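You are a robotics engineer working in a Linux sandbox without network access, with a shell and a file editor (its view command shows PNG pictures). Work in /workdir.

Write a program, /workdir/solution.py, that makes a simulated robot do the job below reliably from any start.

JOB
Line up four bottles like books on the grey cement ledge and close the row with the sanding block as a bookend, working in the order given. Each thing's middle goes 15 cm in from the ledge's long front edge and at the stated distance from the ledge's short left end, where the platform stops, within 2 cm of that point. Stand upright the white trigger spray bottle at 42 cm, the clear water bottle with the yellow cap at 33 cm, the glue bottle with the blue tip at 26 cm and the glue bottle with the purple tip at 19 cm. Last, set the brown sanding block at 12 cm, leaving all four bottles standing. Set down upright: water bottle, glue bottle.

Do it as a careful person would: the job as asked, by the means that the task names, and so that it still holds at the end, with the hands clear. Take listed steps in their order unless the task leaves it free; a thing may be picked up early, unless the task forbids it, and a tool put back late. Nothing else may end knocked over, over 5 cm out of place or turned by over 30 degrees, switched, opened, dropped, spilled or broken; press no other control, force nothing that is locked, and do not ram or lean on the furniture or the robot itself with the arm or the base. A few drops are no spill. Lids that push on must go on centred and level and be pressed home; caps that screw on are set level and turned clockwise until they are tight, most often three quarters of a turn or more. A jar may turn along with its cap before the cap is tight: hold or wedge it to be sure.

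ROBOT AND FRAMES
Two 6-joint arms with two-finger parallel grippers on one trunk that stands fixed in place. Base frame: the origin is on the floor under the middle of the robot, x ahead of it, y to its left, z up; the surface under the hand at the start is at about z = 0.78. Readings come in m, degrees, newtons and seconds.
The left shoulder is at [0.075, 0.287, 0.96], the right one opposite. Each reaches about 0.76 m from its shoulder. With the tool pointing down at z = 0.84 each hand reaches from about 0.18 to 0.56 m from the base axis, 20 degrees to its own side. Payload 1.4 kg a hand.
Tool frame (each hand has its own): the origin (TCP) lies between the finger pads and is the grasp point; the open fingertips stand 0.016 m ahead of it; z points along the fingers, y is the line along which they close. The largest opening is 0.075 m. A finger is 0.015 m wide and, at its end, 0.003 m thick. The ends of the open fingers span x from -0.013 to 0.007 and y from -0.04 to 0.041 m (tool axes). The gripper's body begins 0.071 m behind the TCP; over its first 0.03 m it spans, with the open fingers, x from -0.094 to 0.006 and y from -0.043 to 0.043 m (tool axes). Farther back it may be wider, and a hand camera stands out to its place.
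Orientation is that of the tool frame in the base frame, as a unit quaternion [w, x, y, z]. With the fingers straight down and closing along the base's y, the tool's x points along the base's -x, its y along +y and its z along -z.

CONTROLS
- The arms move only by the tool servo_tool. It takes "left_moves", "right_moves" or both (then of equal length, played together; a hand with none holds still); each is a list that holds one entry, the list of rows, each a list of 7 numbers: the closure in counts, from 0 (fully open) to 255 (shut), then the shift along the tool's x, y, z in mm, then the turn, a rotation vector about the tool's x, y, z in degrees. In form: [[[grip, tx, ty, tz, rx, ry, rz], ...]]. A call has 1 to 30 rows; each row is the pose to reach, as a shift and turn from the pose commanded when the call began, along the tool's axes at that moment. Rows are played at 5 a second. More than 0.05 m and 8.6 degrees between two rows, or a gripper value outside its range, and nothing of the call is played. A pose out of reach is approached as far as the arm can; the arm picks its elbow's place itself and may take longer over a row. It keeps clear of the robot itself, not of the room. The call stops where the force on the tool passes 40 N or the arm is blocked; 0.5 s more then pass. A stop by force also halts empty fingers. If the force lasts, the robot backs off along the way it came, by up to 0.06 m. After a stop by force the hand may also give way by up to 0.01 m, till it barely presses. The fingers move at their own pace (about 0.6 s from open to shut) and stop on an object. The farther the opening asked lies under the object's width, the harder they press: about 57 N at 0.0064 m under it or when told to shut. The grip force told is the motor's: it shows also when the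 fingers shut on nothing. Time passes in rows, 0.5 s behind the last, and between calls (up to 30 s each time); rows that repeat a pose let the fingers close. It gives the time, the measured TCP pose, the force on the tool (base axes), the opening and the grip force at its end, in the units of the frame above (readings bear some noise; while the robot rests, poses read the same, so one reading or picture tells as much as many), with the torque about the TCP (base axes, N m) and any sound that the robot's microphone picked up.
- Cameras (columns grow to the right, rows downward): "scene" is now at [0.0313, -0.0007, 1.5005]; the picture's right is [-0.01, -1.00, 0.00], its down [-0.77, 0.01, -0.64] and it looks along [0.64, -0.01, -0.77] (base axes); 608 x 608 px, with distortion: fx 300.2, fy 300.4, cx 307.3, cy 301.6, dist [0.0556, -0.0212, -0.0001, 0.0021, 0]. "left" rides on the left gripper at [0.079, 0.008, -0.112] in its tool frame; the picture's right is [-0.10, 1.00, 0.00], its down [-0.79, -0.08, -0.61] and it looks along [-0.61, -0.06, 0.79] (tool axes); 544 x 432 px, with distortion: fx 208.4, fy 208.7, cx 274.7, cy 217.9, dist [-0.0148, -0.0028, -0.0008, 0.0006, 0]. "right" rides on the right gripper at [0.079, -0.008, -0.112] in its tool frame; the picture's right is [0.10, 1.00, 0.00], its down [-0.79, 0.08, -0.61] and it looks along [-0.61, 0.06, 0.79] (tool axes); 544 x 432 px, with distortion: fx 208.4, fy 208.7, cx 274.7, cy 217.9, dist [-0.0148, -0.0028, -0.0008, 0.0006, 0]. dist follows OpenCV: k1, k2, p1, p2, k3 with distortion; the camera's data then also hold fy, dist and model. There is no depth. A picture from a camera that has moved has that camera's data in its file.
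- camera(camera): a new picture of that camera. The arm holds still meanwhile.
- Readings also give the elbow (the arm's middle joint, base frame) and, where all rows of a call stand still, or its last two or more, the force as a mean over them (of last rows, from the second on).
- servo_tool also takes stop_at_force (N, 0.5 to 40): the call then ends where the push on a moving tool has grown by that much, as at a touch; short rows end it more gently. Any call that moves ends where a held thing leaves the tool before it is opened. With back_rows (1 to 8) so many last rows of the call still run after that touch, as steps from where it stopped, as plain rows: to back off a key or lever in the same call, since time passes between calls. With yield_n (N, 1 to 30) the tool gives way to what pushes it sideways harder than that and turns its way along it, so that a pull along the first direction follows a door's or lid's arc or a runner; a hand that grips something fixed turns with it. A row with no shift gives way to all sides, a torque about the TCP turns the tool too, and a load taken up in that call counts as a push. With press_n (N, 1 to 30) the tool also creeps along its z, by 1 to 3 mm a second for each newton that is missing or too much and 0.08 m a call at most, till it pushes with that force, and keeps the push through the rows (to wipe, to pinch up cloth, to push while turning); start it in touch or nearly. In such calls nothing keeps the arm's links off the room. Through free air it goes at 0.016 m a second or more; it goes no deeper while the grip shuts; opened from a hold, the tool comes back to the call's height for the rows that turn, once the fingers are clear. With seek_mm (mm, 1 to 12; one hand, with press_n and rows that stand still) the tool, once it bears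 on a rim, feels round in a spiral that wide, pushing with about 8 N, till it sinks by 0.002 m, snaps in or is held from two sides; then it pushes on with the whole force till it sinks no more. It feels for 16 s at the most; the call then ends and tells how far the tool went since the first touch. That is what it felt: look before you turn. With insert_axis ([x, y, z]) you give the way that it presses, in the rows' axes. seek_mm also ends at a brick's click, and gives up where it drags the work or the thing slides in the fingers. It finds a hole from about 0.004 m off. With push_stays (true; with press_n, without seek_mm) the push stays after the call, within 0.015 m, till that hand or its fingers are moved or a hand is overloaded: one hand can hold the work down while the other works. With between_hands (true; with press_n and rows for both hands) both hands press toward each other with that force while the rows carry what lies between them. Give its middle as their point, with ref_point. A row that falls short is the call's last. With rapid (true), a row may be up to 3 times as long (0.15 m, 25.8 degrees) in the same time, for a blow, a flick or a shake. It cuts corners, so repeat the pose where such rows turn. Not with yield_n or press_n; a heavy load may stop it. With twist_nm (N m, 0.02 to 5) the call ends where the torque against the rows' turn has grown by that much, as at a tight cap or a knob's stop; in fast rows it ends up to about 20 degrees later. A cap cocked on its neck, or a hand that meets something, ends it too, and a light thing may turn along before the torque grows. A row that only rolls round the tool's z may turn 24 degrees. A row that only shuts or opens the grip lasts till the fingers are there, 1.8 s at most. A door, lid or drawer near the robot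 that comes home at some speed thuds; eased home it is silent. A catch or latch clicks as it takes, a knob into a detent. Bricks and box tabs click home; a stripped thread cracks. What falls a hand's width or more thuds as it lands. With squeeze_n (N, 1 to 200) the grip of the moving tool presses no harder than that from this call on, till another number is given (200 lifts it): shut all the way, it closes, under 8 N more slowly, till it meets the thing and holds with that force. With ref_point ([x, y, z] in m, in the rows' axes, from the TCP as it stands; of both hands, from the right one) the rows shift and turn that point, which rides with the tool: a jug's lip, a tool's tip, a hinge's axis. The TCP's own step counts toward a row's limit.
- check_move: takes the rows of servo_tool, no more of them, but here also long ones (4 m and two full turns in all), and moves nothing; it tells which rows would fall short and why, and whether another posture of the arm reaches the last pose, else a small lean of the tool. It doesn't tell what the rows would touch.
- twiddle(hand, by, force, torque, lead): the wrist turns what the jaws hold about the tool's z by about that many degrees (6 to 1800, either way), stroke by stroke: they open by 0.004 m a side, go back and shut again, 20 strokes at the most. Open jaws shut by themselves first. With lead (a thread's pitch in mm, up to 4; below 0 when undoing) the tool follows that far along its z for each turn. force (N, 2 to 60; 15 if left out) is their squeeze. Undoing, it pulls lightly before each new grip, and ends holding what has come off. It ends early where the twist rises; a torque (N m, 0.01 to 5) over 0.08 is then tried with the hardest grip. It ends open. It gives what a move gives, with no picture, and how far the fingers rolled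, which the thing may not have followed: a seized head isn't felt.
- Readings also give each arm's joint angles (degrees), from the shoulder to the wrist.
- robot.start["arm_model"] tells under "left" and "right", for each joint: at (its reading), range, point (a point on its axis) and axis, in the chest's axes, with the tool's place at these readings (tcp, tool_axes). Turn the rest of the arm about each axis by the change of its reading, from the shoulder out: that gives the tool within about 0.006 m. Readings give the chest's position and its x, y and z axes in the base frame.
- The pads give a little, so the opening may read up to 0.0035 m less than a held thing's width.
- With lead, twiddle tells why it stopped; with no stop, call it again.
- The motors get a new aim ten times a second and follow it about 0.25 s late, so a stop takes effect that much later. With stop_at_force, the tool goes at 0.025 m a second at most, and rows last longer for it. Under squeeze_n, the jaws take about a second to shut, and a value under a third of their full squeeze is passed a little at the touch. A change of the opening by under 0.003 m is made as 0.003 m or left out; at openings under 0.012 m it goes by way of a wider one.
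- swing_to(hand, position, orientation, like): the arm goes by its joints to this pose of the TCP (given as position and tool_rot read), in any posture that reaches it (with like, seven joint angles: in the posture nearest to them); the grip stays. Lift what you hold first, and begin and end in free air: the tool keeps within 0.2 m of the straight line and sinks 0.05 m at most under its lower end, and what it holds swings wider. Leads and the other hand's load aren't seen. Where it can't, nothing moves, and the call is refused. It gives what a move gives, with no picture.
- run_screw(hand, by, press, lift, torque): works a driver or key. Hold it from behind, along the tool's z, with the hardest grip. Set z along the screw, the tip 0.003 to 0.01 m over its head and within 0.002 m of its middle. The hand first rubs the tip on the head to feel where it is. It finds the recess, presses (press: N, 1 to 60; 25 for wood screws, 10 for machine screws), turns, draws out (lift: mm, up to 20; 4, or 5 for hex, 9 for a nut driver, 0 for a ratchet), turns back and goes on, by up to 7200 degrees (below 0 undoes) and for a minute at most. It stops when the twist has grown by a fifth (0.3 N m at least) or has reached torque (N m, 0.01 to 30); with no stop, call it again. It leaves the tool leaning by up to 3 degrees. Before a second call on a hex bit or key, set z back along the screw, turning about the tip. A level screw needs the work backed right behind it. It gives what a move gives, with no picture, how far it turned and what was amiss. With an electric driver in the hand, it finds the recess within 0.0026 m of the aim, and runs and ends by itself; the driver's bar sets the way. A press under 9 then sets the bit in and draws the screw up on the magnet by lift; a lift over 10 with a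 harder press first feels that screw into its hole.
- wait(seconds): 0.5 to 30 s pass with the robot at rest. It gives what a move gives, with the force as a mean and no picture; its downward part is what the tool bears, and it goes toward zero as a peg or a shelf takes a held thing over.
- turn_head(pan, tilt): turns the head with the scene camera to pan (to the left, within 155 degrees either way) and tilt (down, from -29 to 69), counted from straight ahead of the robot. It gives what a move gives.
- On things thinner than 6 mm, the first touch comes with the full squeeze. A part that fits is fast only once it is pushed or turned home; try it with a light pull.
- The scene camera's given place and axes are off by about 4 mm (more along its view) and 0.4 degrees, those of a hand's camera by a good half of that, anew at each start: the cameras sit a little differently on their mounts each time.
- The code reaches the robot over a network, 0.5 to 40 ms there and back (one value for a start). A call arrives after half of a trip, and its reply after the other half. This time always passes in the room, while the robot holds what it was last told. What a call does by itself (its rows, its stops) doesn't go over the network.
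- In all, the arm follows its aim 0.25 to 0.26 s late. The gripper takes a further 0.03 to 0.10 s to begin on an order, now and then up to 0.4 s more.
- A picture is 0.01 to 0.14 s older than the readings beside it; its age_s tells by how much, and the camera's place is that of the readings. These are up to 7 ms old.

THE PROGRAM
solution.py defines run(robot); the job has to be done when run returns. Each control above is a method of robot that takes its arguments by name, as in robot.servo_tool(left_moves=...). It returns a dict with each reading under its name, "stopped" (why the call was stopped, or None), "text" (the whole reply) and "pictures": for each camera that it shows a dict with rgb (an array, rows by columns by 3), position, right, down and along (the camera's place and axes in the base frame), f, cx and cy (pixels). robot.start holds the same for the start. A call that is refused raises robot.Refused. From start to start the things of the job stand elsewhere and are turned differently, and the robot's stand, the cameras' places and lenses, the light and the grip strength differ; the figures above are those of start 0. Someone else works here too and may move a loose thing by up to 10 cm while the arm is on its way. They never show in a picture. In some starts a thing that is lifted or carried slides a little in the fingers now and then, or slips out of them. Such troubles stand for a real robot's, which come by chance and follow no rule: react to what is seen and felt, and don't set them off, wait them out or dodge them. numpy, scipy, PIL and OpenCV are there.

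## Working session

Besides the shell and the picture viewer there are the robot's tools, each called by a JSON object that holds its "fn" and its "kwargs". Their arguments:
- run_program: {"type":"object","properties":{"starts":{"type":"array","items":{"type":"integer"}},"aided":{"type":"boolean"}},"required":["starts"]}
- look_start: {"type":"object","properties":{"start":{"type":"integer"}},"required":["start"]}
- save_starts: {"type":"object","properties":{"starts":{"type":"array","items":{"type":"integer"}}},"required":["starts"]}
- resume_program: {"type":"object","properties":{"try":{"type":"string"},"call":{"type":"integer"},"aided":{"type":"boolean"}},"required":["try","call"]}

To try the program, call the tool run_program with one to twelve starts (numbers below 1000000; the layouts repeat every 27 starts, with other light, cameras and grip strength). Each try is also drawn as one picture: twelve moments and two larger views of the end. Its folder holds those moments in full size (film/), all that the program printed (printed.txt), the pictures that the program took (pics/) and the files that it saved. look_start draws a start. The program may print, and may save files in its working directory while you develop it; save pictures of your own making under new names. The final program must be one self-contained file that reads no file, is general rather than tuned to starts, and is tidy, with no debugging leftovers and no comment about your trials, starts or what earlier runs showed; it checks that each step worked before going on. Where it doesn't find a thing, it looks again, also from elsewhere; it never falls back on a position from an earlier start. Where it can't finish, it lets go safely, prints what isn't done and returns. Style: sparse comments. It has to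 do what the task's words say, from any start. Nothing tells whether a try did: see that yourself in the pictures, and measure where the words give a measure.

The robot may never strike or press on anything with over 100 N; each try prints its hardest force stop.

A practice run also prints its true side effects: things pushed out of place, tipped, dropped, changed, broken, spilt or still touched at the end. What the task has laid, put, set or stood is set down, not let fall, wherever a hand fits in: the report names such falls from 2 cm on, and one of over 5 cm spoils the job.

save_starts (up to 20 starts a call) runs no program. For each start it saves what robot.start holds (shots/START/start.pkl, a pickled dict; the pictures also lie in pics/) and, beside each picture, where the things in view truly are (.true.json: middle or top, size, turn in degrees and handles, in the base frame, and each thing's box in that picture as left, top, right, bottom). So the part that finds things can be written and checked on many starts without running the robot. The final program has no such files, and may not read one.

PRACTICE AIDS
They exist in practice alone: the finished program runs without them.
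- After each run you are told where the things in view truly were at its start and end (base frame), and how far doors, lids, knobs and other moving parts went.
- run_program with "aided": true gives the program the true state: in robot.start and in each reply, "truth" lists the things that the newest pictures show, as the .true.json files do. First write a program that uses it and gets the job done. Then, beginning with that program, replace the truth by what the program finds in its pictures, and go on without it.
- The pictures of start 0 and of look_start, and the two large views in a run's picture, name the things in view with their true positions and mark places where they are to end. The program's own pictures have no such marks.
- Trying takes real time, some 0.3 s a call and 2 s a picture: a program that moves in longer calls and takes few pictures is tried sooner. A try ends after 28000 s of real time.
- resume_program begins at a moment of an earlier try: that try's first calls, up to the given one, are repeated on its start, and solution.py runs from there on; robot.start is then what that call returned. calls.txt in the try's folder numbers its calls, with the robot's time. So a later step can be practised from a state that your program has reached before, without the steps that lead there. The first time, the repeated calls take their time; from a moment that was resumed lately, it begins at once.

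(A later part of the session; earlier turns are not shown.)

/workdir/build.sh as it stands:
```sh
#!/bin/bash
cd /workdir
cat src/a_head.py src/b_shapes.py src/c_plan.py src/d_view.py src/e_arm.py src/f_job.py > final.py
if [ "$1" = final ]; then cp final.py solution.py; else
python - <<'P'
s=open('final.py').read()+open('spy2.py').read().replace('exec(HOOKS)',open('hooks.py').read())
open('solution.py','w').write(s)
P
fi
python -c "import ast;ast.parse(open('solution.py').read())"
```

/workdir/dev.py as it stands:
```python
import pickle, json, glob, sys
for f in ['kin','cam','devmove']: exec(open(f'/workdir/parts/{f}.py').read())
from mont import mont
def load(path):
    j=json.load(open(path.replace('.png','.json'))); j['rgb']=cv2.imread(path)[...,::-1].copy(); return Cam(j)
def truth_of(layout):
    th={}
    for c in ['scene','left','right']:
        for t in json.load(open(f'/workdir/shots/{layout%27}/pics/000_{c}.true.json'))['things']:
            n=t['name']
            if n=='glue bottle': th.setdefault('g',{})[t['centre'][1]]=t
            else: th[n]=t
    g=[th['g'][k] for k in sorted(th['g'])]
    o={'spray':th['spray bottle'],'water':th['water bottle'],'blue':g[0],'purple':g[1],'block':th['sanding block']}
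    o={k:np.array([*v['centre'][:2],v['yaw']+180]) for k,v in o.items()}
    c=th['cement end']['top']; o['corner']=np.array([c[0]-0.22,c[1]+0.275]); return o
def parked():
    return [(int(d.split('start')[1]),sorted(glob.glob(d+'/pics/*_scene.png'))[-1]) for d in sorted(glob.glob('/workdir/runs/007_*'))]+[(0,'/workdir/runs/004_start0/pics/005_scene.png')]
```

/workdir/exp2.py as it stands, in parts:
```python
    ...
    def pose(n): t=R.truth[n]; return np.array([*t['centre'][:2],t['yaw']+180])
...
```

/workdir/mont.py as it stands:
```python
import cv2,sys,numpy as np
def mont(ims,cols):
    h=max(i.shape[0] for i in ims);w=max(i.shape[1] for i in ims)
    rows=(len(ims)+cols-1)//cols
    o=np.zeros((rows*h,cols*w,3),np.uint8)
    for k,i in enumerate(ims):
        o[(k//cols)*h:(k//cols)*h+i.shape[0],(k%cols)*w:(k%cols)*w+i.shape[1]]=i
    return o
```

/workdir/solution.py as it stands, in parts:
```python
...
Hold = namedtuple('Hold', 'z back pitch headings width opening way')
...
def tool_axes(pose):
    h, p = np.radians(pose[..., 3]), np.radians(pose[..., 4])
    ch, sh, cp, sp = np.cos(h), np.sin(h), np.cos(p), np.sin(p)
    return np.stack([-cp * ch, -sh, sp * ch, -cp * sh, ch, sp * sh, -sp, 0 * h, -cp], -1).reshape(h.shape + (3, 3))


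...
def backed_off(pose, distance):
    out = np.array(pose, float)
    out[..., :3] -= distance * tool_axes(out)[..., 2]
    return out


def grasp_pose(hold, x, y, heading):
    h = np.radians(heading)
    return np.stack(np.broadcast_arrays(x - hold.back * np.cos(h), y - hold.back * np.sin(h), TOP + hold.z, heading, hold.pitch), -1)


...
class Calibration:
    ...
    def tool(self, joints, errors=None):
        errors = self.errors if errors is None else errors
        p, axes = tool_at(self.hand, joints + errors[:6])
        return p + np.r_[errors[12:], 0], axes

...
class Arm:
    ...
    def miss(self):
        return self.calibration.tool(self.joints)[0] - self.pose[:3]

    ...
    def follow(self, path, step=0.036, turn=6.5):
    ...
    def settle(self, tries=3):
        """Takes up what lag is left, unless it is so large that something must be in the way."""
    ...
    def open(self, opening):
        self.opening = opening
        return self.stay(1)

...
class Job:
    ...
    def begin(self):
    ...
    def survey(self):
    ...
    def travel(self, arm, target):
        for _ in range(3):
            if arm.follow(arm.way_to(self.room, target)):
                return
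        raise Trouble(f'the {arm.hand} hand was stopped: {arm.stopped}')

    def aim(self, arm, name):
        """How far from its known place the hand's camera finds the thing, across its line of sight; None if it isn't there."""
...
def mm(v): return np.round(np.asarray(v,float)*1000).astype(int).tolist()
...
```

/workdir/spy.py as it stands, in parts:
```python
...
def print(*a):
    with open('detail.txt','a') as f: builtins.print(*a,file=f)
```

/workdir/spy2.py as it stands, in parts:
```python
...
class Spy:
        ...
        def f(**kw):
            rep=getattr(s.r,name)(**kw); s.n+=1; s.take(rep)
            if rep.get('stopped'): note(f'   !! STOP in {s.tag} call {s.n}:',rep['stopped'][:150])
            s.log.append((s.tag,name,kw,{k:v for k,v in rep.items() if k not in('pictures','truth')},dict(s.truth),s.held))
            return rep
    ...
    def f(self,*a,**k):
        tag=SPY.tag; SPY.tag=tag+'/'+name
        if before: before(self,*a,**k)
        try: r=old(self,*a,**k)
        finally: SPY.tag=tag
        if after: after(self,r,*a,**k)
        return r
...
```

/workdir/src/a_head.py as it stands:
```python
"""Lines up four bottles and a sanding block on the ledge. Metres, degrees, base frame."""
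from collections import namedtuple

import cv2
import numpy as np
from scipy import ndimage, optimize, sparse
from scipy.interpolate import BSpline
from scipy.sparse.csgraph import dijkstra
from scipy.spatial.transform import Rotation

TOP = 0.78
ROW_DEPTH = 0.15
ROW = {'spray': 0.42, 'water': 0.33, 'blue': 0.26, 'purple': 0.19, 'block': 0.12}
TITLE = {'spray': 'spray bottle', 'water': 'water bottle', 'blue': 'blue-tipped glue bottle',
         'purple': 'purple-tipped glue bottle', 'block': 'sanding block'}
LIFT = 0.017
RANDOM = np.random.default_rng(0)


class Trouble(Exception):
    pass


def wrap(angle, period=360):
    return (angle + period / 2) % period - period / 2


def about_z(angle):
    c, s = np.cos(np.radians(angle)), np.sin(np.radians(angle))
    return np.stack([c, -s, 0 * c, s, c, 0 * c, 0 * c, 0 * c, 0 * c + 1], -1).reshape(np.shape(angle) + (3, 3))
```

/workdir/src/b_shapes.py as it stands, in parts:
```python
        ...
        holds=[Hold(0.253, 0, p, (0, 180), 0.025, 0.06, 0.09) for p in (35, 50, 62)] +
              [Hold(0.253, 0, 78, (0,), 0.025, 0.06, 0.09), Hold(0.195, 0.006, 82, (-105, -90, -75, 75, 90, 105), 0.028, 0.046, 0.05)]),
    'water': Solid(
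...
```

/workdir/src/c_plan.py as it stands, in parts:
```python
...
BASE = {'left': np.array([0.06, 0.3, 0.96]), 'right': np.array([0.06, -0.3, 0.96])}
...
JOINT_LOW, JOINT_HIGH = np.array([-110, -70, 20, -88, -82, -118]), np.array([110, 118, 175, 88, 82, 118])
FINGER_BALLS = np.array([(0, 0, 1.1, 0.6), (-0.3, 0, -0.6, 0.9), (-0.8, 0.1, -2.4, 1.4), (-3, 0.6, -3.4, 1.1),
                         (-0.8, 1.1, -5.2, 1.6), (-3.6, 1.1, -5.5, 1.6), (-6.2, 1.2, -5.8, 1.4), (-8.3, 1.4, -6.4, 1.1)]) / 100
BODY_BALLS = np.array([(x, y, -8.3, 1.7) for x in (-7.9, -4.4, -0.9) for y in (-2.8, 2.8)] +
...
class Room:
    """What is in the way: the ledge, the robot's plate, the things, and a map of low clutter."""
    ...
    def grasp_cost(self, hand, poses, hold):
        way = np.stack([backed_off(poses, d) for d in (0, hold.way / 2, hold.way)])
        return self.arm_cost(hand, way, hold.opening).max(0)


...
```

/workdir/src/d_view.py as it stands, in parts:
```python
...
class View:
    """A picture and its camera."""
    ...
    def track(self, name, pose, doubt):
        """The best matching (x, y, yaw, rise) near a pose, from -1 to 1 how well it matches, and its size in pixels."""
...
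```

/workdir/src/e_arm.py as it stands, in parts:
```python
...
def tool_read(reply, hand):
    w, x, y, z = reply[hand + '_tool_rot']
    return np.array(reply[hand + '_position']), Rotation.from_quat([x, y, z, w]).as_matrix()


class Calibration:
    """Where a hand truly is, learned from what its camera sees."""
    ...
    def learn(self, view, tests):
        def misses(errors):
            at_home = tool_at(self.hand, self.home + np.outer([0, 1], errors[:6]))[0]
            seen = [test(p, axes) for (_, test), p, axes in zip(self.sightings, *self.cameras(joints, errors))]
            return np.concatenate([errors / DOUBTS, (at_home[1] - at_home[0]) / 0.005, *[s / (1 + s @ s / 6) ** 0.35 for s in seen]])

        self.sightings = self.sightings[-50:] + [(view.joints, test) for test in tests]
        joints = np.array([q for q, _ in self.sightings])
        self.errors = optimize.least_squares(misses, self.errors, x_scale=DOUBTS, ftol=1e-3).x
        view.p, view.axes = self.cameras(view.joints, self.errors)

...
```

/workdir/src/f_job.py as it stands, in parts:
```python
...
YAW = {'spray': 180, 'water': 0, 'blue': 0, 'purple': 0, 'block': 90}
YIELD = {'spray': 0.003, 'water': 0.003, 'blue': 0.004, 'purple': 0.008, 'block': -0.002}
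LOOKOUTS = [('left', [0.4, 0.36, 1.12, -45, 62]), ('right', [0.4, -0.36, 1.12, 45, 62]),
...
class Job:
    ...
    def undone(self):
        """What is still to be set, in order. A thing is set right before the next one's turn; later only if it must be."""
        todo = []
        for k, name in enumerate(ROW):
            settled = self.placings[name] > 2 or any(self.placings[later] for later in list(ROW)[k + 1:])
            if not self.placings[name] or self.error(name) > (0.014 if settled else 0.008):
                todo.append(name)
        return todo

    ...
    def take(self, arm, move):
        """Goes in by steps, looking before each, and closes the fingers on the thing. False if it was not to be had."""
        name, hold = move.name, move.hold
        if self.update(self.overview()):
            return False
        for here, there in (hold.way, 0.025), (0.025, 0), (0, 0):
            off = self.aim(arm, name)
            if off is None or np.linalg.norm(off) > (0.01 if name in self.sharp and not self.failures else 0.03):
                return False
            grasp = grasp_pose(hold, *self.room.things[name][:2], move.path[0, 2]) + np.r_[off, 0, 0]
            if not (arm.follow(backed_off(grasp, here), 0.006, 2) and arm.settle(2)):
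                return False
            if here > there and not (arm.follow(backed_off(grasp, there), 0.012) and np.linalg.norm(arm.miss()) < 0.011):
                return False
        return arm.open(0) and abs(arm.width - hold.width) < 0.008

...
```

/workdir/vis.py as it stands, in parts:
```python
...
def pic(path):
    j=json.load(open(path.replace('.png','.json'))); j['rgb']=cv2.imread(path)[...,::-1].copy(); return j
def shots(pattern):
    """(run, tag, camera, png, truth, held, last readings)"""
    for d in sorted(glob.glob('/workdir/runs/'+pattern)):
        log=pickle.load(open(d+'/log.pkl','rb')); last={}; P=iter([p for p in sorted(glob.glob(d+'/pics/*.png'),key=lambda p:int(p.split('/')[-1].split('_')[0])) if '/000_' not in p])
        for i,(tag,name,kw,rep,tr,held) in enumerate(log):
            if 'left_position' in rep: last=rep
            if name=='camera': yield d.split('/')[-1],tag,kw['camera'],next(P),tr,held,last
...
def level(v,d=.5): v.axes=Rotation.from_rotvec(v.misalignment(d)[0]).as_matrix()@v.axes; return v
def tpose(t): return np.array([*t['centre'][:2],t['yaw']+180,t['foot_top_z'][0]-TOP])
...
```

View /workdir/v/a.png

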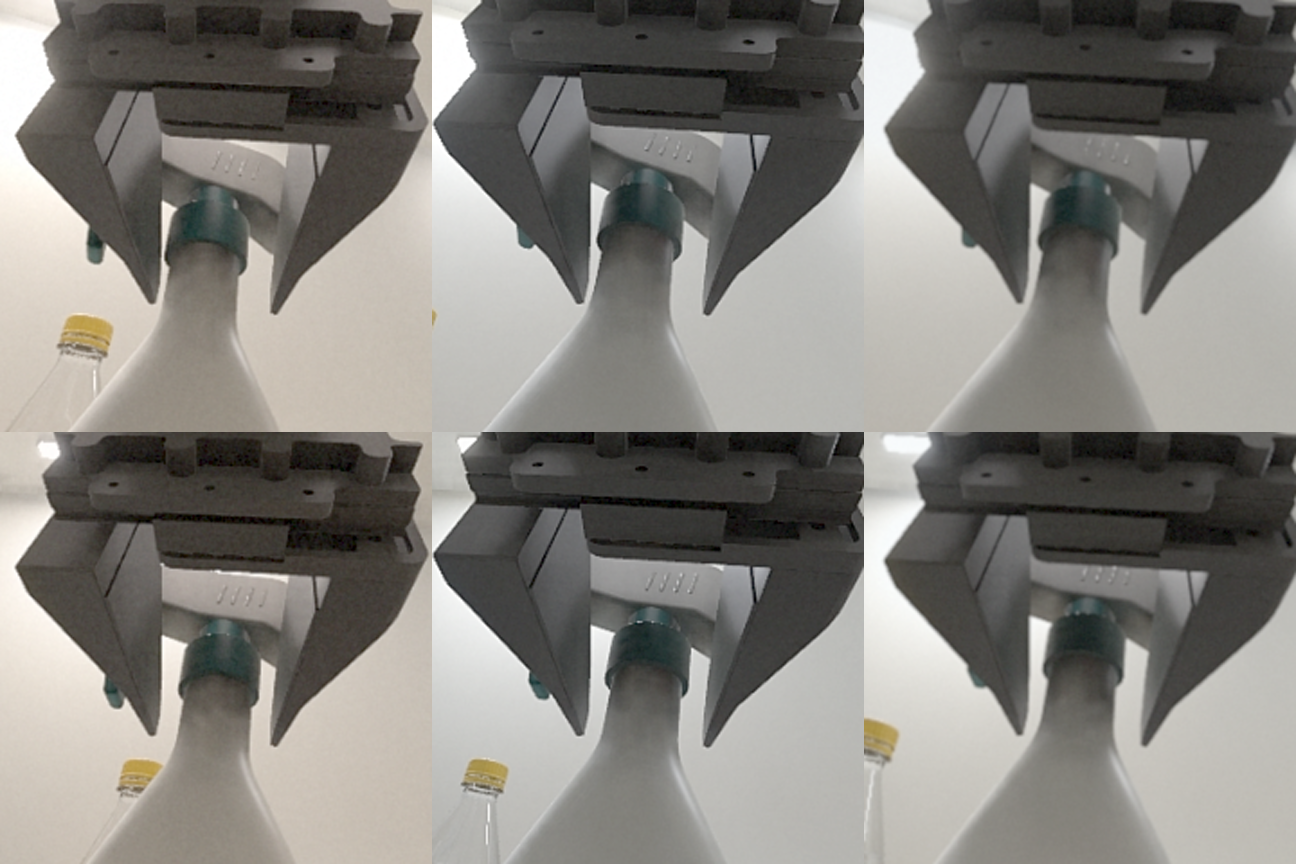

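```bash
cd /workdir; cat > t20.py <<'E'
from vis import *
S=[s for s in shots('014_start5') if s[2]=='right' and 'aim' in s[1]]
s=S[2]; v=View(pic(s[3])); p,A=tool_read(s[6],'right'); w=s[6]['right_grip_width']
def ray(u,vv):
    U=543-(u/1.8+150); V=431-(vv/1.8+70)
    xy=cv2.undistortPoints(np.array([[[U,V]]],float),np.array([[v.f[0],0,v.c[0]],[0,v.f[1],v.c[1]],[0,0,1]]),v.dist)[0,0]
    return A.T@v.axes@np.r_[xy,1]
c=A.T@(v.p-p); print(c,w)
for pts,y in (([(152,303),(159,297),(161,250),(162,200),(162,140),(106,163),(137,92)],w/2),([(277,314),(272,308),(277,250),(283,200),(290,137),(313,205),(330,137)],-w/2)):
    for u,vv in pts:
        r=ray(u,vv); q=c+r*(y-c[1])/r[1]; print((u,vv),np.round(q*1000))
E
python t20.py
```

```text
[ 0.07918806 -0.00783173 -0.11202859] 0.0458
(152, 303) [ 7. 23. 14.]
(159, 297) [-2. 23. 23.]
(161, 250) [-15.  23.   8.]
(162, 200) [-27.  23.  -8.]
(162, 140) [-39.  23. -28.]
(106, 163) [ 13.  23. -58.]
(137, 92) [-18.  23. -58.]
(277, 314) [ 17. -23.  -3.]
(272, 308) [  7. -23.  10.]
(277, 250) [ -9. -23.  -4.]
(283, 200) [-19. -23. -21.]
(290, 137) [-31. -23. -38.]
(313, 205) [ 22. -23. -58.]
(330, 137) [ 20. -23. -73.]
```

```bash
cd /workdir; ./build.sh; cat >> solution.py <<'E'

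def work(self):
    self.begin(); self.survey(); arm=self.arms['right']; pose=self.room.things['spray']; first=True
    for turn,z,opening in [(-90,0.195,0),(-90,0.195,.046),(-105,0.195,.046),(-75,0.195,.046),(-90,0.188,.046),(-105,0.188,.046),(-75,0.188,.046),(-90,0.18,.054),(-90,0.195,.04),(-90,0.195,.054)]:
        hold=Hold(z,0,82,(0,),0.03,opening,0.06); g=grasp_pose(hold,*pose[:2],pose[2]+turn)
        arm.open(0.046)
        if first: self.travel(arm,backed_off(g,0.06)); first=False
        else: arm.follow(backed_off(g,0.06),0.01,3)
        arm.settle(); off=self.aim(arm,'spray'); g[:3]+=off; arm.open(opening)
        d0=0.045 if opening==0 else 0.026
        arm.follow(backed_off(g,d0),0.008); arm.settle(); c0=np.array(SPY.truth['spray']['centre']); out=[]
        for d in np.arange(d0,d0-0.036,-0.004):
            arm.follow(backed_off(g,d),0.004); t=SPY.truth['spray']; mv=np.array(t['centre'])-c0
            at=(arm.calibration.tool(arm.joints)[0]-g[:3])
            if np.abs(mv[:2]).max()>0.0005: out.append((round(at@tool_axes(g)[:,2]*1000),mm(mv[:2]),t['yaw']))
            if np.linalg.norm(mv)>0.005: break
        builtins.print(turn,z,opening,out,'miss',mm(arm.miss()))
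        arm.follow(backed_off(g,0.06),0.008)
Job.work=work
E
```

```text
(no output)
```

{"fn": "run_program", "kwargs": {"starts": [4], "aided": true}}

```text
start 4: the program ran to its end; ended at 197 s after 146 calls; force stops 0; side effects: none; picture: runs/015_start4/film.png
truly, at the start (base frame, m): spray bottle middle [0.447, -0.252, 0.915], turned -90.0 degrees; cement end top [0.51, 0.08, 0.78], turned -90.0 degrees; water bottle middle [0.622, -0.125, 0.886], turned -86.0 degrees; glue bottle middle [0.58, -0.01, 0.867], turned -90.0 degrees; glue bottle middle [0.58, 0.1, 0.867], turned -90.0 degrees; sanding block middle [0.322, 0.059, 0.795], turned -90.0 degrees; spray bottle trigger middle [0.447, -0.215, 1.005], turned to -0.0 degrees (shut 0.0, open 20.0); paint brush middle [0.43, -0.35, 0.788], turned 0.0 degrees; rubber stamp middle [0.61, -0.41, 0.819], turned -75.0 degrees; lid middle [0.622, -0.125, 0.99], turned -86.0 degrees
truly, at the end (base frame, m): spray bottle middle [0.446, -0.251, 0.915], turned -91.0 degrees; cement end top [0.51, 0.08, 0.78], turned -90.0 degrees; water bottle middle [0.622, -0.125, 0.886], turned -86.0 degrees; glue bottle middle [0.58, -0.01, 0.867], turned -90.0 degrees; glue bottle middle [0.58, 0.1, 0.867], turned -90.0 degrees; sanding block middle [0.322, 0.059, 0.795], turned -90.0 degrees; spray bottle trigger middle [0.447, -0.215, 1.005], turned to -0.0 degrees (shut 0.0, open 20.0); paint brush middle [0.43, -0.35, 0.788], turned 0.0 degrees; lid middle [0.622, -0.125, 0.99], turned -86.0 degrees; ink pad middle [0.64, -0.26, 0.788], turned -90.0 degrees; rubber stamp middle [0.61, -0.41, 0.819], turned -75.0 degrees; mortar lump middle [0.797, -0.276, 0.783], turned -90.0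 degrees; tile shard middle [0.791, -0.347, 0.775], turned -90.0 degrees
truly, parts that move: spray bottle trigger turns from 0 (shut) to 20 (open) degrees: -0 at the start, -0 to -0 on the way, -0 at the end
-90 0.195 0 [(-34, [2, 0], -90.0), (-30, [5, 0], -90.0)] miss [-2, -1, -2]
-90 0.195 0.046 [(-11, [2, 0], -90.0), (-8, [2, 0], -90.0), (-3, [5, 0], -90.0)] miss [-1, -1, -4]
-105 0.195 0.046 [(-23, [0, 1], -91.0), (-18, [0, 1], -91.0), (-15, [1, 1], -91.0), (-11, [3, 1], -91.0), (-8, [5, 1], -91.0)] miss [-2, 0, 0]
-75 0.195 0.046 [(-22, [1, 0], -91.0), (-18, [3, 0], -91.0), (-14, [5, 0], -91.0)] miss [-1, 0, -3]
-90 0.188 0.046 [(-10, [0, -1], -90.0), (-7, [2, -1], -90.0), (-2, [4, -1], -90.0), (2, [6, -1], -90.0)] miss [-1, 0, -3]
-105 0.188 0.046 [(-23, [1, 0], -90.0), (-19, [2, 1], -90.0), (-14, [4, 1], -91.0), (-11, [6, 1], -91.0)] miss [0, 0, 0]
-75 0.188 0.046 [(-14, [3, 0], -90.0), (-10, [4, 0], -90.0), (-6, [7, 0], -90.0)] miss [0, -1, -4]
-90 0.18 0.054 [(-7, [1, 1], -91.0), (-1, [4, 1], -92.0), (2, [5, 1], -92.0)] miss [0, -2, -1]
-90 0.195 0.04 [(-14, [1, 0], -91.0), (-10, [3, 0], -91.0), (-6, [5, 0], -91.0)] miss [0, -1, -3]
-90 0.195 0.054 [(-14, [2, 0], -91.0), (-10, [4, 0], -91.0), (-6, [6, 0], -91.0)] miss [-1, -1, -2]
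Not done: spray bottle, water bottle, blue-tipped glue bottle, purple-tipped glue bottle, sanding block
calls 146 time 197 cpu 12
```

```bash
cd /workdir; cat t7.py; cat > t21.py <<'E'
from vis import *
np.set_printoptions(linewidth=200,precision=0,suppress=True)
for p in (82,90,96):
    print('pitch',p)
    for x in (.44,.49,.54):
        out=[]
        for y in (-.11,-.06,-.01):
            r=Room(np.array([x-.15,y+.42]),{}); h=Hold(.192,.007,p,(0,),.03,.046,.05)
            out.append(np.minimum(r.grasp_cost('right',grasp_pose(h,x,y,np.array([45,60,75,82,90.])),h),99))
        print(x,*out)
    for x in (.37,.42,.47,.52,.57):
        h=Hold(.192,.007,p,(0,),.03,.046,.05); r=Room(np.array([.29,.36]),{})
        print(' start',x,*[np.minimum(r.grasp_cost(hand,grasp_pose(h,x,np.array([-.3,-.25,-.2,-.15,-.1]),0.),h),99) for hand in ('right','left')])
E
python t21.py
```

```text
import time,sys
from dev import truth_of
for f in ['a_head','b_shapes','c_plan']: exec(open(f'src/{f}.py').read())
YAW={'spray':180,'water':0,'blue':0,'purple':0,'block':90}
def goal(c,n): return np.array([c[0]+ROW_DEPTH,c[1]-ROW[n]+{'block':.005,'purple':-.004}.get(n,0),YAW[n]])
def desc(m,c,fin): return 'NONE' if m is None else f"{m.name[:3] if not fin else m.name[:3].upper()} {m.hand[0]}{m.hold.pitch} {m.path[0,2]:.0f}>{m.path[-1,2]:.0f} c{m.cost:.0f}"+('' if fin else f" ({(m.path[-1,0]-c[0])*100:.0f},{(c[1]-m.path[-1,1])*100:.0f})")
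def sim(t,c):
    room=Room(c,t); out=[]; P=Planner({n:goal(c,n) for n in ROW}); todo=list(ROW)
    for k in range(14):
        m=P.next_move(room,todo)
        if m is None: out.append('STUCK '+todo[0]); break
        fin=m.name==todo[0] and np.linalg.norm(m.path[-1,:2]-P.goals[m.name][:2])<1e-4 and abs(wrap(m.path[-1,2]-m.turn-YAW[m.name],SOLID[m.name].period))<1
        out.append(desc(m,c,fin))
        room=room.having({m.name:P.goals[m.name] if fin else m.path[-1]-[0,0,m.turn]})
        if fin: todo.pop(0)
        if not todo: break
    return out
if __name__=='__main__':
  for l in eval(sys.argv[1]):
    t=truth_of(l); c=t.pop('corner'); t0=time.time()
    print(l,' | '.join(sim(t,c)),f'{time.time()-t0:.0f}s',flush=True)
pitch 82
0.44 [ 0.  0.  5. 65. 81.] [ 0.  0.  0.  4. 68.] [0. 0. 0. 0. 5.]
0.49 [ 0.  0.  4. 62. 99.] [ 0.  0.  0.  5. 71.] [ 0.  0.  0.  1. 11.]
0.54 [ 0.  0.  4. 59. 99.] [ 0.  0.  0.  5. 73.] [ 0.  0.  0.  1. 22.]
 start 0.37 [99. 99. 99. 99. 98.] [99. 99. 99. 99. 99.]
 start 0.42 [5. 4. 2. 0. 0.] [99. 22.  2.  1.  0.]
 start 0.47 [1. 0. 0. 0. 0.] [99. 99.  1.  0.  0.]
 start 0.52 [0. 0. 0. 0. 0.] [99. 99.  5.  0.  0.]
 start 0.57 [0. 0. 0. 0. 0.] [99. 99. 99.  2.  0.]
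pitch 90
0.44 [ 0.  0. 45. 99. 99.] [ 0.  0.  1. 35. 99.] [ 0.  0.  0.  1. 52.]
0.49 [ 0.  0. 35. 99. 99.] [ 0.  0.  1. 40. 99.] [ 0.  0.  0.  2. 69.]
0.54 [ 0.  0. 28. 99. 99.] [ 0.  0.  2. 45. 99.] [ 0.  0.  0.  3. 83.]
 start 0.37 [99. 99. 99. 71. 33.] [99. 99. 85. 70. 50.]
 start 0.42 [99. 99. 50.  3.  0.] [99.  6.  4.  3.  1.]
 start 0.47 [6. 4. 2. 0. 0.] [99. 27.  1.  0.  0.]
 start 0.52 [0. 0. 0. 0. 0.] [99. 99.  2.  0.  0.]
 start 0.57 [0. 0. 0. 0. 0.] [99. 99. 46.  0.  0.]
pitch 96
0.44 [99. 99. 99. 99. 99.] [95. 99. 99. 99. 99.] [58. 55. 76. 99. 99.]
0.49 [68. 88. 99. 99. 99.] [35. 32. 99. 99. 99.] [ 5.  5.  5. 49. 99.]
0.54 [ 5.  5. 99. 99. 99.] [ 3.  2.  6. 99. 99.] [ 2.  1.  1.  3. 99.]
 start 0.37 [99. 99. 99. 99. 99.] [99. 49. 38. 99. 99.]
 start 0.42 [99. 99. 99. 99. 99.] [99.  6.  4.  2.  5.]
 start 0.47 [99. 99. 99. 99. 93.] [99. 20.  0.  0.  0.]
 start 0.52 [81. 78. 67. 47. 16.] [99. 99.  1.  0.  0.]
 start 0.57 [15. 11.  5.  4.  2.] [99. 99. 30.  0.  0.]
```

```bash
cd /workdir; cat > ed.py <<'E'
def sub(f,a,b):
    f='/workdir/src/'+f; s=open(f).read(); assert a in s,(f,a); open(f,'w').write(s.replace(a,b,1))
E
python - <<'E'
from ed import sub
sub('b_shapes.py',"""              [Hold(0.253, 0, 78, (0,), 0.025, 0.06, 0.09), Hold(0.195, 0.006, 82, (-105, -90, -75, 75, 90, 105), 0.028, 0.046, 0.05)]),""",
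"""              [Hold(0.253, 0, 78, (0,), 0.025, 0.06, 0.09)] + [Hold(0.192, 0.008, p, (-90, 90), 0.029, 0.046, 0.05) for p in (89, 82)]),""")
sub('c_plan.py',"""[(0, 0, 1.1, 0.6), (-0.3, 0, -0.6, 0.9), (-0.8, 0.1, -2.4, 1.4), (-3, 0.6, -3.4, 1.1),
                         (-0.8, 1.1, -5.2, 1.6), (-3.6, 1.1, -5.5, 1.6), (-6.2, 1.2, -5.8, 1.4), (-8.3, 1.4, -6.4, 1.1)]""",
"""[(-0.2, 0, 1.1, 0.7), (-0.3, 0.1, -0.6, 0.9), (-2, 0.3, -0.5, 0.9), (-0.8, 0.3, -2.4, 1.4), (-3.4, 0.5, -2.3, 1.3),
                         (-5.9, 0.8, -3.9, 1.1), (-0.8, 1.1, -5.2, 1.6), (-3.6, 1.1, -5.2, 1.6), (-6.2, 1.2, -5.8, 1.4),
                         (-8.3, 1.4, -6.2, 1.1)]""")
E
sed -i "s/{'block':.005,'purple':-.004}.get(n,0)/{'block':.002,'purple':-.008,'blue':-.004}.get(n,-.003)/" t7.py
(python t7.py "range(0,14)" > /tmp/a.txt & python t7.py "range(14,27)" > /tmp/b.txt; wait); cat /tmp/a.txt /tmp/b.txt | sed 's/ c[0-9]*//g; s/ ([0-9,]*)//g' | cut -c1-230
```

```text
0 SPR l62 -90>0 | WAT r65 0>-15 | blu l50 -60>-75 | BLU l65 -15>-90 | pur l50 -30>-75 | PUR l65 -30>-75 | BLO l40 -90>-90 18s
1 blo l40 -90>-60 | spr r82 0>45 | SPR l50 -45>0 | WAT r65 45>-15 | blu l50 -60>-75 | BLU l50 -15>-90 | PUR l35 -30>60 | BLO l28 -60>-90 34s
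2 blo l40 -90>-75 | blu l78 0>-30 | spr r89 0>30 | SPR l62 -60>0 | WAT r65 45>-15 | BLU l65 -30>-90 | pur l65 -45>-75 | PUR l50 -15>-75 | BLO l40 -75>-90 31s
3 blo l40 -90>-90 | blu l78 0>-30 | spr r82 0>45 | SPR r62 -45>0 | WAT r65 15>-15 | BLU l65 -30>-90 | pur l65 -45>-75 | PUR l65 -30>-90 | BLO l40 -90>-90 31s
4 blu l50 -30>-75 | spr r82 0>45 | SPR l62 -45>0 | WAT l78 -60>-60 | BLU l65 -45>-90 | pur l50 -30>-75 | PUR l65 -30>-75 | BLO l40 -90>-90 21s
5 blu l78 -15>-30 | spr r89 0>60 | SPR r62 -30>0 | WAT r78 45>-15 | BLU l78 0>-75 | pur l65 -45>-75 | PUR l65 -15>-75 | BLO l40 -90>-90 13s
6 blu l78 0>-45 | blo l40 -90>-75 | spr r82 0>60 | SPR r62 -30>0 | WAT r78 30>-15 | BLU l65 -30>-75 | pur l65 -45>-60 | PUR l65 0>-75 | BLO l15 -75>-90 27s
7 blo l40 -90>-75 | blu l78 0>-30 | spr r82 0>60 | SPR r62 -30>0 | WAT r65 45>-15 | BLU l65 -30>-90 | pur l65 -45>-75 | PUR l50 -15>-75 | BLO l40 -75>-90 30s
8 blu l65 0>-30 | spr r89 0>60 | SPR r62 -30>0 | WAT r65 45>-15 | BLU l65 -30>-90 | pur l65 -45>-75 | PUR l50 -15>-75 | BLO l40 -90>-90 22s
9 blo l40 -90>-75 | blu l65 -30>-60 | spr r82 0>60 | SPR r62 -30>0 | WAT r65 60>-15 | BLU l65 -30>-90 | pur l65 -45>-75 | PUR l50 -15>-75 | BLO l40 -75>-90 29s
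10 blu l65 -15>-45 | spr r89 0>60 | SPR r62 -30>0 | WAT r65 45>-15 | BLU l65 -30>-90 | pur l65 -45>-75 | PUR l50 -15>-75 | BLO l40 -90>-90 18s
11 SPR l62 -90>0 | WAT r65 45>-15 | blu l50 -60>-75 | BLU l65 -15>-90 | pur l50 -30>-75 | PUR l65 -30>-75 | BLO l40 -90>-90 20s
12 SPR l62 -90>0 | WAT r65 15>-15 | blu l50 -60>-75 | BLU l50 -15>-90 | PUR l35 -30>60 | BLO l28 -90>-90 11s
13 blu r78 0>0 | spr r89 0>60 | SPR r62 -30>0 | WAT r78 45>-15 | BLU l65 0>-90 | pur l78 -45>-60 | PUR l50 0>-75 | BLO l40 -90>-90 17s
14 blo l40 -90>-75 | pur l50 -15>-30 | SPR l62 -90>0 | WAT r65 60>-15 | blu l65 -60>-75 | BLU l65 -15>-90 | PUR l65 0>-75 | BLO l40 -75>-90 33s
15 blu l50 -45>-75 | SPR l62 -90>0 | WAT l78 -60>-60 | BLU l65 -30>-90 | pur l50 -30>-75 | PUR l65 -30>-75 | BLO l40 -90>-90 26s
16 pur l65 15>-60 | SPR l62 -90>0 | WAT r65 60>-15 | blu l65 -60>-75 | BLU l65 -15>-90 | PUR l65 -60>-75 | BLO l40 -90>-90 12s
17 blo l40 -90>-75 | blu l78 0>-30 | spr r82 0>60 | SPR r62 -30>0 | WAT r65 45>-15 | BLU l65 -30>-90 | pur l65 -45>-75 | PUR l50 -15>-75 | BLO l40 -75>-90 28s
18 blu l65 -30>-60 | SPR l62 -90>0 | WAT r65 75>-15 | BLU l65 -30>-90 | pur l65 -45>-75 | PUR l50 -15>-75 | BLO l40 -90>-90 27s
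19 blo l40 -90>-75 | blu l78 0>-30 | spr r82 0>60 | SPR r62 -30>0 | WAT r65 45>-15 | BLU l65 -30>-90 | pur l65 -45>-75 | PUR l50 -15>-75 | BLO l40 -75>-90 28s
20 blu l78 -15>-60 | blo l40 -90>-75 | spr r89 0>60 | SPR r62 -30>0 | WAT r78 45>-15 | BLU l78 -30>-75 | pur l65 -45>-75 | PUR l65 -15>-75 | BLO l28 -75>-90 17s
21 blu l78 -15>-45 | SPR l62 -90>0 | WAT r65 60>-15 | BLU l65 -30>-90 | pur l65 -45>-75 | PUR l50 -15>-75 | BLO l40 -90>-90 13s
22 blo l40 -90>-75 | blu l65 -30>-75 | SPR l62 -90>0 | WAT l78 -45>-45 | BLU l50 -45>-90 | pur l50 -30>-60 | PUR l50 -15>-75 | BLO l28 -75>-90 24s
23 blo l40 -90>-75 | blu l65 -15>-75 | SPR l62 -90>0 | wat r78 15>45 | WAT l78 -45>-45 | BLU l50 -60>-90 | pur l50 -30>-60 | PUR l50 -15>-75 | BLO l28 -75>-90 28s
24 blo l40 -90>-75 | blu l78 0>-30 | spr r82 0>60 | SPR r62 -30>0 | WAT r65 45>-15 | BLU l65 -30>-90 | pur l65 -45>-75 | PUR l50 -15>-75 | BLO l40 -75>-90 33s
25 blo l40 -90>-90 | blu l78 -15>-45 | spr r82 0>60 | SPR r62 -30>0 | WAT r65 30>-15 | BLU l65 -30>-90 | pur l65 -45>-75 | PUR l65 -30>-90 | BLO l40 -90>-90 29s
26 blu l65 -15>-60 | spr r82 0>15 | SPR l62 -75>0 | wat r78 60>60 | WAT l78 -60>-60 | BLU l50 -45>-90 | pur l50 -30>-60 | PUR l50 -15>-75 | BLO l28 -90>-90 23s
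```

```bash
cd /workdir; cat > t22.py <<'E'
from vis import *
import collections
Q=collections.defaultdict(list)
for d in sorted(glob.glob('runs/014_*')):
    st=pickle.load(open(f"shots/{int(d.split('start')[1])%27}/start.pkl",'rb'))
    cal={h:Calibration(h,*tool_read(st,h),View(st['pictures'][h])) for h in BASE}
    carries=[(int(l.split()[2]),l.split()[4],l.split()[6]) for l in open(d+'/detail.txt') if l.startswith('CARRY')]
    log=pickle.load(open(d+'/log.pkl','rb')); idx=[i for i,l in enumerate(log) if l[1]=='camera']; last=None; k=0
    for i,s in zip(idx,shots(d[5:])):
        if s[2]=='scene': continue
        v=cal[s[2]].level(View(pic(s[3])),s[6][s[2]+'_grip_width'])
        if 'aim' not in s[1]: continue
        c=[c for c in carries if c[0]<=i][-1]; k=k+1 if c==last else 0; last=c; n=c[1]
        p,q,sz=v.track(n,tpose(s[4][n])[:3],[0.012,0.012,3,0.008]); Q[n,c[2],k].append((round(q,2),int(sz)))
for k in sorted(Q): print(k,[float(q) for q,_ in Q[k]][:14],Q[k][0][1])
E
python t22.py
```

```text
('block', '40', 0) [0.92, 0.95, 0.93, 0.96] 5889
('block', '40', 1) [0.93, 0.92, 0.93] 9316
('block', '40', 2) [0.91, 0.93, 0.93] 12724
('blue', '35', 0) [0.91] 986
('blue', '35', 1) [0.9] 1355
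('blue', '35', 2) [0.89] 1673
('blue', '50', 0) [0.78] 950
('blue', '50', 1) [0.81] 1261
('blue', '50', 2) [0.74] 1649
('blue', '65', 0) [0.85] 797
('blue', '65', 1) [0.79] 1111
('blue', '65', 2) [0.76] 1429
('blue', '78', 0) [0.83, 0.64] 903
('blue', '78', 1) [0.8, 0.38] 1228
('blue', '78', 2) [0.59, 0.36] 1405
('purple', '50', 0) [0.86] 968
('purple', '50', 1) [0.91] 1302
('purple', '50', 2) [0.86] 1743
('spray', '62', 0) [0.87] 1982
('spray', '62', 1) [0.85] 4079
('spray', '62', 2) [0.83] 5558
('spray', '82', 0) [0.44, 0.44, 0.46, 0.46, 0.43, 0.54, 0.41, 0.42, 0.45, 0.44, 0.48, 0.42, 0.43, 0.44] 1634
('spray', '82', 1) [0.37, 0.35, 0.39, 0.42, 0.35, 0.41, 0.35, 0.36, 0.39, 0.41, 0.38, 0.34, 0.38, 0.41] 1932
('spray', '82', 2) [0.05, -0.04, -0.19, -0.17, 0.01, -0.12, 0.09, 0.1, 0.06, 0.12, 0.16, 0.07, 0.04, 0.09] 2325
('water', '65', 0) [0.85, 0.84] 892
('water', '65', 1) [0.83] 1082
('water', '65', 2) [0.81] 1574
```

```bash
cd /workdir; grep -A5 "CARRY call 140\|CARRY call 150" runs/014_start4/detail.txt | cut -c1-170; python - <<'E'
import pickle,numpy as np
log=pickle.load(open('/workdir/runs/014_start4/log.pkl','rb'))
for l in log[140:150]: print(l[0],l[1],l[3].get('right_position'),l[3].get('right_joint angles'),[k for k in l[3] if 'reach' in k])
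E
```

```text
CARRY call 140 t227 water right 65 turn 0 [629, -123] 30 -> [441, 33] -15 cost 4.9
  aim [-3, 4, -11] n 28 miss [2, 0, 4] errs [-0.6, 2.3, 0.6, 1.9, 1.4, -0.3] [11, 0]
  take False width 0.058 miss [2, 0, 4] true [622, -125] foot 0 yaw 94 tilt 0
  left at true [622, -125] foot 0 yaw 94 tilt 0
survey t245 {'spray': [5, -2, -5], 'water': [7, 2, -4], 'blue': [3, 6, -2], 'purple': [4, 5, 10], 'block': [0, 5, -1]} err {'spray': 7}
CARRY call 150 t245 water right 65 turn 0 [629, -123] 30 -> [441, 33] -15 cost 4.9
  aim [-2, 3, -8] n 31 miss [1, -1, 4] errs [-0.7, 1.9, 0.3, 2.7, 1.6, -0.2] [13, 0]
  aim [-2, 3, -4] n 34 miss [1, -1, 3] errs [-0.8, 1.4, 0.2, 3.2, 1.7, -0.1] [15, 0]
  aim [-1, 3, -3] n 37 miss [3, -1, 6] errs [-1.0, 1.1, 0.2, 3.4, 1.8, 0.0] [16, 0]
  take True width 0.03 miss [-1, 1, -3] true [621, -124] foot 0 yaw 94 tilt 1
  bear True 4.3 miss [1, 0, -2] true [622, -123] foot 15 yaw 94 tilt 0
/carry servo_tool [0.2428, -0.484, 1.1426] [-51.1, -28.3, 0.0, 98.7, 60.6, 76.5, -16.5] []
/carry/travel servo_tool [0.572, -0.1513, 1.0581] [12.2, 12.1, 0.0, 100.6, -2.8, 74.7, -8.8] []
/carry/settle servo_tool [0.5693, -0.1513, 1.0526] [12.2, 12.0, 0.0, 101.2, -2.6, 74.5, -8.5] []
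/carry/settle servo_tool [0.5689, -0.1517, 1.0516] [12.1, 12.0, 0.0, 101.4, -2.6, 74.4, -8.5] []
/carry/take camera None None []
/carry/take/aim camera None None []
/carry servo_tool [0.568, -0.1509, 1.0502] [12.2, 12.0, 0.0, 101.6, -2.6, 74.5, -8.5] []
/carry servo_tool [0.5672, -0.1506, 1.0469] [12.4, 12.0, 0.0, 102.0, -2.8, 75.0, -8.3] []
/carry/travel servo_tool [0.2388, -0.4831, 1.1357] [-52.1, -28.3, 0.0, 99.6, 61.4, 75.6, -16.9] []
/survey camera None None []
```

```bash
cd /workdir; python - <<'E'
from ed import sub
sub('f_job.py',"for here, there in (hold.way, 0.025), (0.025, 0), (0, 0):","for here, there in (hold.way, 0.028), (0.028, 0):")
sub('f_job.py',"""            if not (arm.follow(backed_off(grasp, here), 0.006, 2) and arm.settle(2)):
                return False
            if here > there and not (arm.follow(backed_off(grasp, there), 0.012) and np.linalg.norm(arm.miss()) < 0.011):
                return False
        return arm.open(0) and""","""            if not (arm.follow(backed_off(grasp, here), 0.006, 2) and arm.settle(2)):
                return False
            if not (arm.follow(backed_off(grasp, there), 0.012) and np.linalg.norm(arm.miss()) < 0.011):
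                return False
        return arm.settle(2) and arm.open(0) and""")
sub('f_job.py',"'blue': 0.004, 'purple': 0.008, 'block': -0.002}","'blue': 0.005, 'purple': 0.01, 'block': -0.004}")
sub('f_job.py',"(0.014 if settled else 0.008)","(0.014 if settled else 0.009)")
sub('e_arm.py',"""*[s / (1 + s @ s / 6) ** 0.35 for s in seen]])""","""*[w * s / (1 + s @ s / 6) ** 0.35 for w, s in zip(weights, seen)]])""")
sub('e_arm.py',"""        joints = np.array([q for q, _ in self.sightings])
""","""        joints = np.array([q for q, _ in self.sightings])
        weights = 0.4 + 0.6 * 0.9 ** np.arange(len(joints))[::-1]
""")
E
./build.sh
cat > rep.py <<'E'
import sys,glob,pickle,re,numpy as np
from dev import truth_of
ROW={'spray':.42,'water':.33,'blue':.26,'purple':.19,'block':.12}
for d in sorted(glob.glob('runs/'+sys.argv[1]),key=lambda d:(d[:8],int(d.split('start')[1]))):
    s=int(d.split('start')[1]); c=truth_of(s)['corner']; L=open(d+'/detail.txt').read().splitlines()
    log=pickle.load(open(d+'/log.pkl','rb')); T=log[-1][4]
    err={n[:3]:np.round((np.array(T[n]['centre'][:2])-(c+[.15,-ROW[n]]))*1000).astype(int).tolist() for n in ROW if n in T}
    seq=' '.join(l.split()[4][:3]+l.split()[5][0]+l.split()[6] if l.startswith('CARRY') else 'X' for l in L if l.startswith('CARRY') or 'take False' in l or 'bring False' in l)
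    print(d[5:],str(err).replace("'",'').replace(', ',','),'|',seq)
    for l in [l for l in L if '!!' in l][:6]: print(l[:150])
E
```

```text
(no output)
```

{"fn": "run_program", "kwargs": {"starts": [1,2,3,5,6,7], "aided": true}}

```text
start 1: the program ran to its end; ended at 396 s after 243 calls; force stops 0; side effects: none; picture: runs/016_start1/film.png
truly, at the start (base frame, m): spray bottle middle [0.466, -0.203, 0.915], turned -90.0 degrees; cement end top [0.51, 0.13, 0.78], turned -90.0 degrees; water bottle middle [0.57, -0.07, 0.886], turned -90.0 degrees; glue bottle middle [0.58, 0.04, 0.867], turned -90.0 degrees; glue bottle middle [0.58, 0.15, 0.867], turned -90.0 degrees; sanding block middle [0.337, 0.098, 0.795], turned -90.0 degrees; paint brush middle [0.43, -0.3, 0.788], turned 0.0 degrees; spray bottle trigger middle [0.466, -0.167, 1.005], turned to -0.0 degrees (shut 0.0, open 20.0); rubber stamp middle [0.61, -0.36, 0.819], turned -75.0 degrees; ink pad middle [0.64, -0.21, 0.788], turned -90.0 degrees; lid middle [0.57, -0.07, 0.99], turned -90.0 degrees; tile shard middle [0.791, -0.297, 0.775], turned -90.0 degrees; mortar lump middle [0.797, -0.226, 0.783], turned -90.0 degrees
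truly, at the end (base frame, m): spray bottle middle [0.439, -0.014, 0.915], turned 0.0 degrees; cement end top [0.51, 0.13, 0.78], turned -90.0 degrees; water bottle middle [0.435, 0.074, 0.886], turned -75.0 degrees; glue bottle middle [0.436, 0.141, 0.867], turned 180.0 degrees; glue bottle middle [0.436, 0.208, 0.868], turned -10.0 degrees; sanding block middle [0.439, 0.291, 0.795], turned -90.0 degrees; paint brush middle [0.43, -0.3, 0.788], turned 0.0 degrees; lid middle [0.435, 0.074, 0.99], turned -75.0 degrees
truly, parts that move: spray bottle trigger turns from 0 (shut) to 20 (open) degrees: -0 at the start, -0 to -0 on the way, -0 at the end
The row is complete.
calls 243 time 396 cpu 66

start 2: the program ran to its end; ended at 442 s after 271 calls; force stops 0; side effects: none; picture: runs/016_start2/film.png
truly, at the start (base frame, m): spray bottle middle [0.498, -0.166, 0.915], turned -90.0 degrees; cement end top [0.56, 0.08, 0.78], turned -90.0 degrees; water bottle middle [0.598, -0.137, 0.886], turned 95.0 degrees; glue bottle middle [0.63, -0.01, 0.867], turned -90.0 degrees; glue bottle middle [0.63, 0.1, 0.867], turned -90.0 degrees; sanding block middle [0.413, 0.184, 0.795], turned -90.0 degrees; paint brush middle [0.48, -0.35, 0.788], turned 0.0 degrees; spray bottle trigger middle [0.498, -0.13, 1.005], turned to -0.0 degrees (shut 0.0, open 20.0); lid middle [0.598, -0.137, 0.99], turned 94.0 degrees; rubber stamp middle [0.66, -0.41, 0.819], turned -75.0 degrees
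truly, at the end (base frame, m): spray bottle middle [0.49, -0.063, 0.915], turned -1.0 degrees; cement end top [0.56, 0.08, 0.78], turned -90.0 degrees; water bottle middle [0.492, 0.03, 0.886], turned 35.0 degrees; glue bottle middle [0.492, 0.095, 0.868], turned -175.0 degrees; glue bottle middle [0.49, 0.159, 0.868], turned -174.0 degrees; sanding block middle [0.492, 0.237, 0.795], turned -89.0 degrees; paint brush middle [0.48, -0.35, 0.788], turned 0.0 degrees
truly, parts that move: spray bottle trigger turns from 0 (shut) to 20 (open) degrees: -0 at the start, -0 to -0 on the way, -0 at the end
The row is complete.
calls 271 time 442 cpu 68

start 3: the program ran to its end; ended at 427 s after 268 calls; force stops 0; side effects: none; picture: runs/016_start3/film.png
truly, at the start (base frame, m): spray bottle middle [0.433, -0.307, 0.915], turned -90.0 degrees; cement end top [0.56, 0.03, 0.78], turned -90.0 degrees; water bottle middle [0.691, -0.183, 0.886], turned 91.0 degrees; glue bottle middle [0.63, -0.06, 0.867], turned -90.0 degrees; glue bottle middle [0.63, 0.05, 0.867], turned -90.0 degrees; sanding block middle [0.395, 0.09, 0.795], turned -90.0 degrees; spray bottle trigger middle [0.433, -0.27, 1.005], turned to -0.0 degrees (shut 0.0, open 20.0); paint brush middle [0.48, -0.4, 0.788], turned 0.0 degrees
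truly, at the end (base frame, m): spray bottle middle [0.485, -0.118, 0.915], turned 0.0 degrees; water bottle middle [0.491, -0.029, 0.886], turned 62.0 degrees; glue bottle middle [0.491, 0.045, 0.867], turned 7.0 degrees; glue bottle middle [0.492, 0.113, 0.867], turned 173.0 degrees; sanding block middle [0.495, 0.192, 0.795], turned -89.0 degrees; paint brush middle [0.48, -0.4, 0.788], turned 0.0 degrees; spray bottle trigger middle [0.448, -0.117, 1.005], turned to -0.0 degrees (shut 0.0, open 20.0)
truly, parts that move: spray bottle trigger turns from 0 (shut) to 20 (open) degrees: -0 at the start, -0 to -0 on the way, -0 at the end
The row is complete.
calls 268 time 427 cpu 63

start 5: the program ran to its end; ended at 420 s after 256 calls; force stops 0; side effects: none; picture: runs/016_start5/film.png
truly, at the start (base frame, m): spray bottle middle [0.551, -0.138, 0.915], turned -90.0 degrees; cement end top [0.61, 0.08, 0.78], turned -90.0 degrees; water bottle middle [0.686, -0.093, 0.886], turned -180.0 degrees; glue bottle middle [0.68, -0.01, 0.867], turned -90.0 degrees; glue bottle middle [0.68, 0.1, 0.867], turned -90.0 degrees; sanding block middle [0.453, 0.207, 0.795], turned -90.0 degrees; paint brush middle [0.53, -0.35, 0.788], turned 0.0 degrees; spray bottle trigger middle [0.551, -0.102, 1.005], turned to -0.0 degrees (shut 0.0, open 20.0); rubber stamp middle [0.71, -0.41, 0.819], turned -75.0 degrees; ink pad middle [0.74, -0.26, 0.788], turned -90.0 degrees; lid middle [0.686, -0.093, 0.99], turned -180.0 degrees
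truly, at the end (base frame, m): spray bottle middle [0.535, -0.061, 0.915], turned 0.0 degrees; cement end top [0.61, 0.08, 0.78], turned -90.0 degrees; water bottle middle [0.54, 0.027, 0.886], turned 120.0 degrees; glue bottle middle [0.538, 0.097, 0.867], turned -175.0 degrees; glue bottle middle [0.541, 0.168, 0.867], turned 177.0 degrees; sanding block middle [0.547, 0.244, 0.795], turned -90.0 degrees; paint brush middle [0.53, -0.35, 0.788], turned 0.0 degrees
truly, parts that move: spray bottle trigger turns from 0 (shut) to 20 (open) degrees: -0 at the start, -0 to -0 on the way, -0 at the end
The row is complete.
calls 256 time 420 cpu 59

start 6: the program ran to its end; ended at 441 s after 269 calls; force stops 0; side effects: none; picture: runs/016_start6/film.png
truly, at the start (base frame, m): spray bottle middle [0.445, -0.206, 0.915], turned -90.0 degrees; cement end top [0.61, 0.13, 0.78], turned -90.0 degrees; water bottle middle [0.719, -0.067, 0.886], turned -1.0 degrees; glue bottle middle [0.68, 0.04, 0.867], turned -90.0 degrees; glue bottle middle [0.68, 0.15, 0.867], turned -90.0 degrees; sanding block middle [0.418, 0.055, 0.795], turned -90.0 degrees; spray bottle trigger middle [0.445, -0.17, 1.005], turned to -0.0 degrees (shut 0.0, open 20.0); paint brush middle [0.53, -0.3, 0.788], turned 0.0 degrees; rubber stamp middle [0.71, -0.36, 0.819], turned -75.0 degrees; ink pad middle [0.74, -0.21, 0.788], turned -90.0 degrees
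truly, at the end (base frame, m): spray bottle middle [0.537, -0.012, 0.915], turned 0.0 degrees; cement end top [0.61, 0.13, 0.78], turned -90.0 degrees; water bottle middle [0.546, 0.075, 0.886], turned -45.0 degrees; glue bottle middle [0.535, 0.14, 0.868], turned 180.0 degrees; glue bottle middle [0.539, 0.209, 0.868], turned 171.0 degrees; sanding block middle [0.536, 0.288, 0.795], turned -90.0 degrees
truly, parts that move: spray bottle trigger turns from 0 (shut) to 20 (open) degrees: -0 at the start, -0 to -0 on the way, -0 at the end
The row is complete.
calls 269 time 441 cpu 66

start 7: the program ran to its end; ended at 405 s after 235 calls; force stops 0; side effects: none; picture: runs/016_start7/film.png
truly, at the start (base frame, m): spray bottle middle [0.5, -0.173, 0.915], turned -90.0 degrees; cement end top [0.56, 0.08, 0.78], turned -90.0 degrees; water bottle middle [0.62, -0.12, 0.886], turned -90.0 degrees; glue bottle middle [0.63, -0.01, 0.867], turned -90.0 degrees; glue bottle middle [0.63, 0.1, 0.867], turned -90.0 degrees; sanding block middle [0.4, 0.066, 0.795], turned -90.0 degrees; paint brush middle [0.48, -0.35, 0.788], turned 0.0 degrees; spray bottle trigger middle [0.5, -0.136, 1.005], turned to -0.0 degrees (shut 0.0, open 20.0); lid middle [0.62, -0.12, 0.99], turned -90.0 degrees; rubber stamp middle [0.66, -0.41, 0.819], turned -75.0 degrees
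truly, at the end (base frame, m): spray bottle middle [0.482, -0.066, 0.915], turned 0.0 degrees; cement end top [0.56, 0.08, 0.78], turned -90.0 degrees; water bottle middle [0.488, 0.026, 0.886], turned -150.0 degrees; glue bottle middle [0.489, 0.096, 0.868], turned -180.0 degrees; glue bottle middle [0.489, 0.161, 0.868], turned 176.0 degrees; sanding block middle [0.488, 0.241, 0.795], turned -90.0 degrees; paint brush middle [0.48, -0.35, 0.788], turned 0.0 degrees
truly, parts that move: spray bottle trigger turns from 0 (shut) to 20 (open) degrees: -0 at the start, -0 to -0 on the way, -0 at the end
The row is complete.
calls 235 time 405 cpu 70
```

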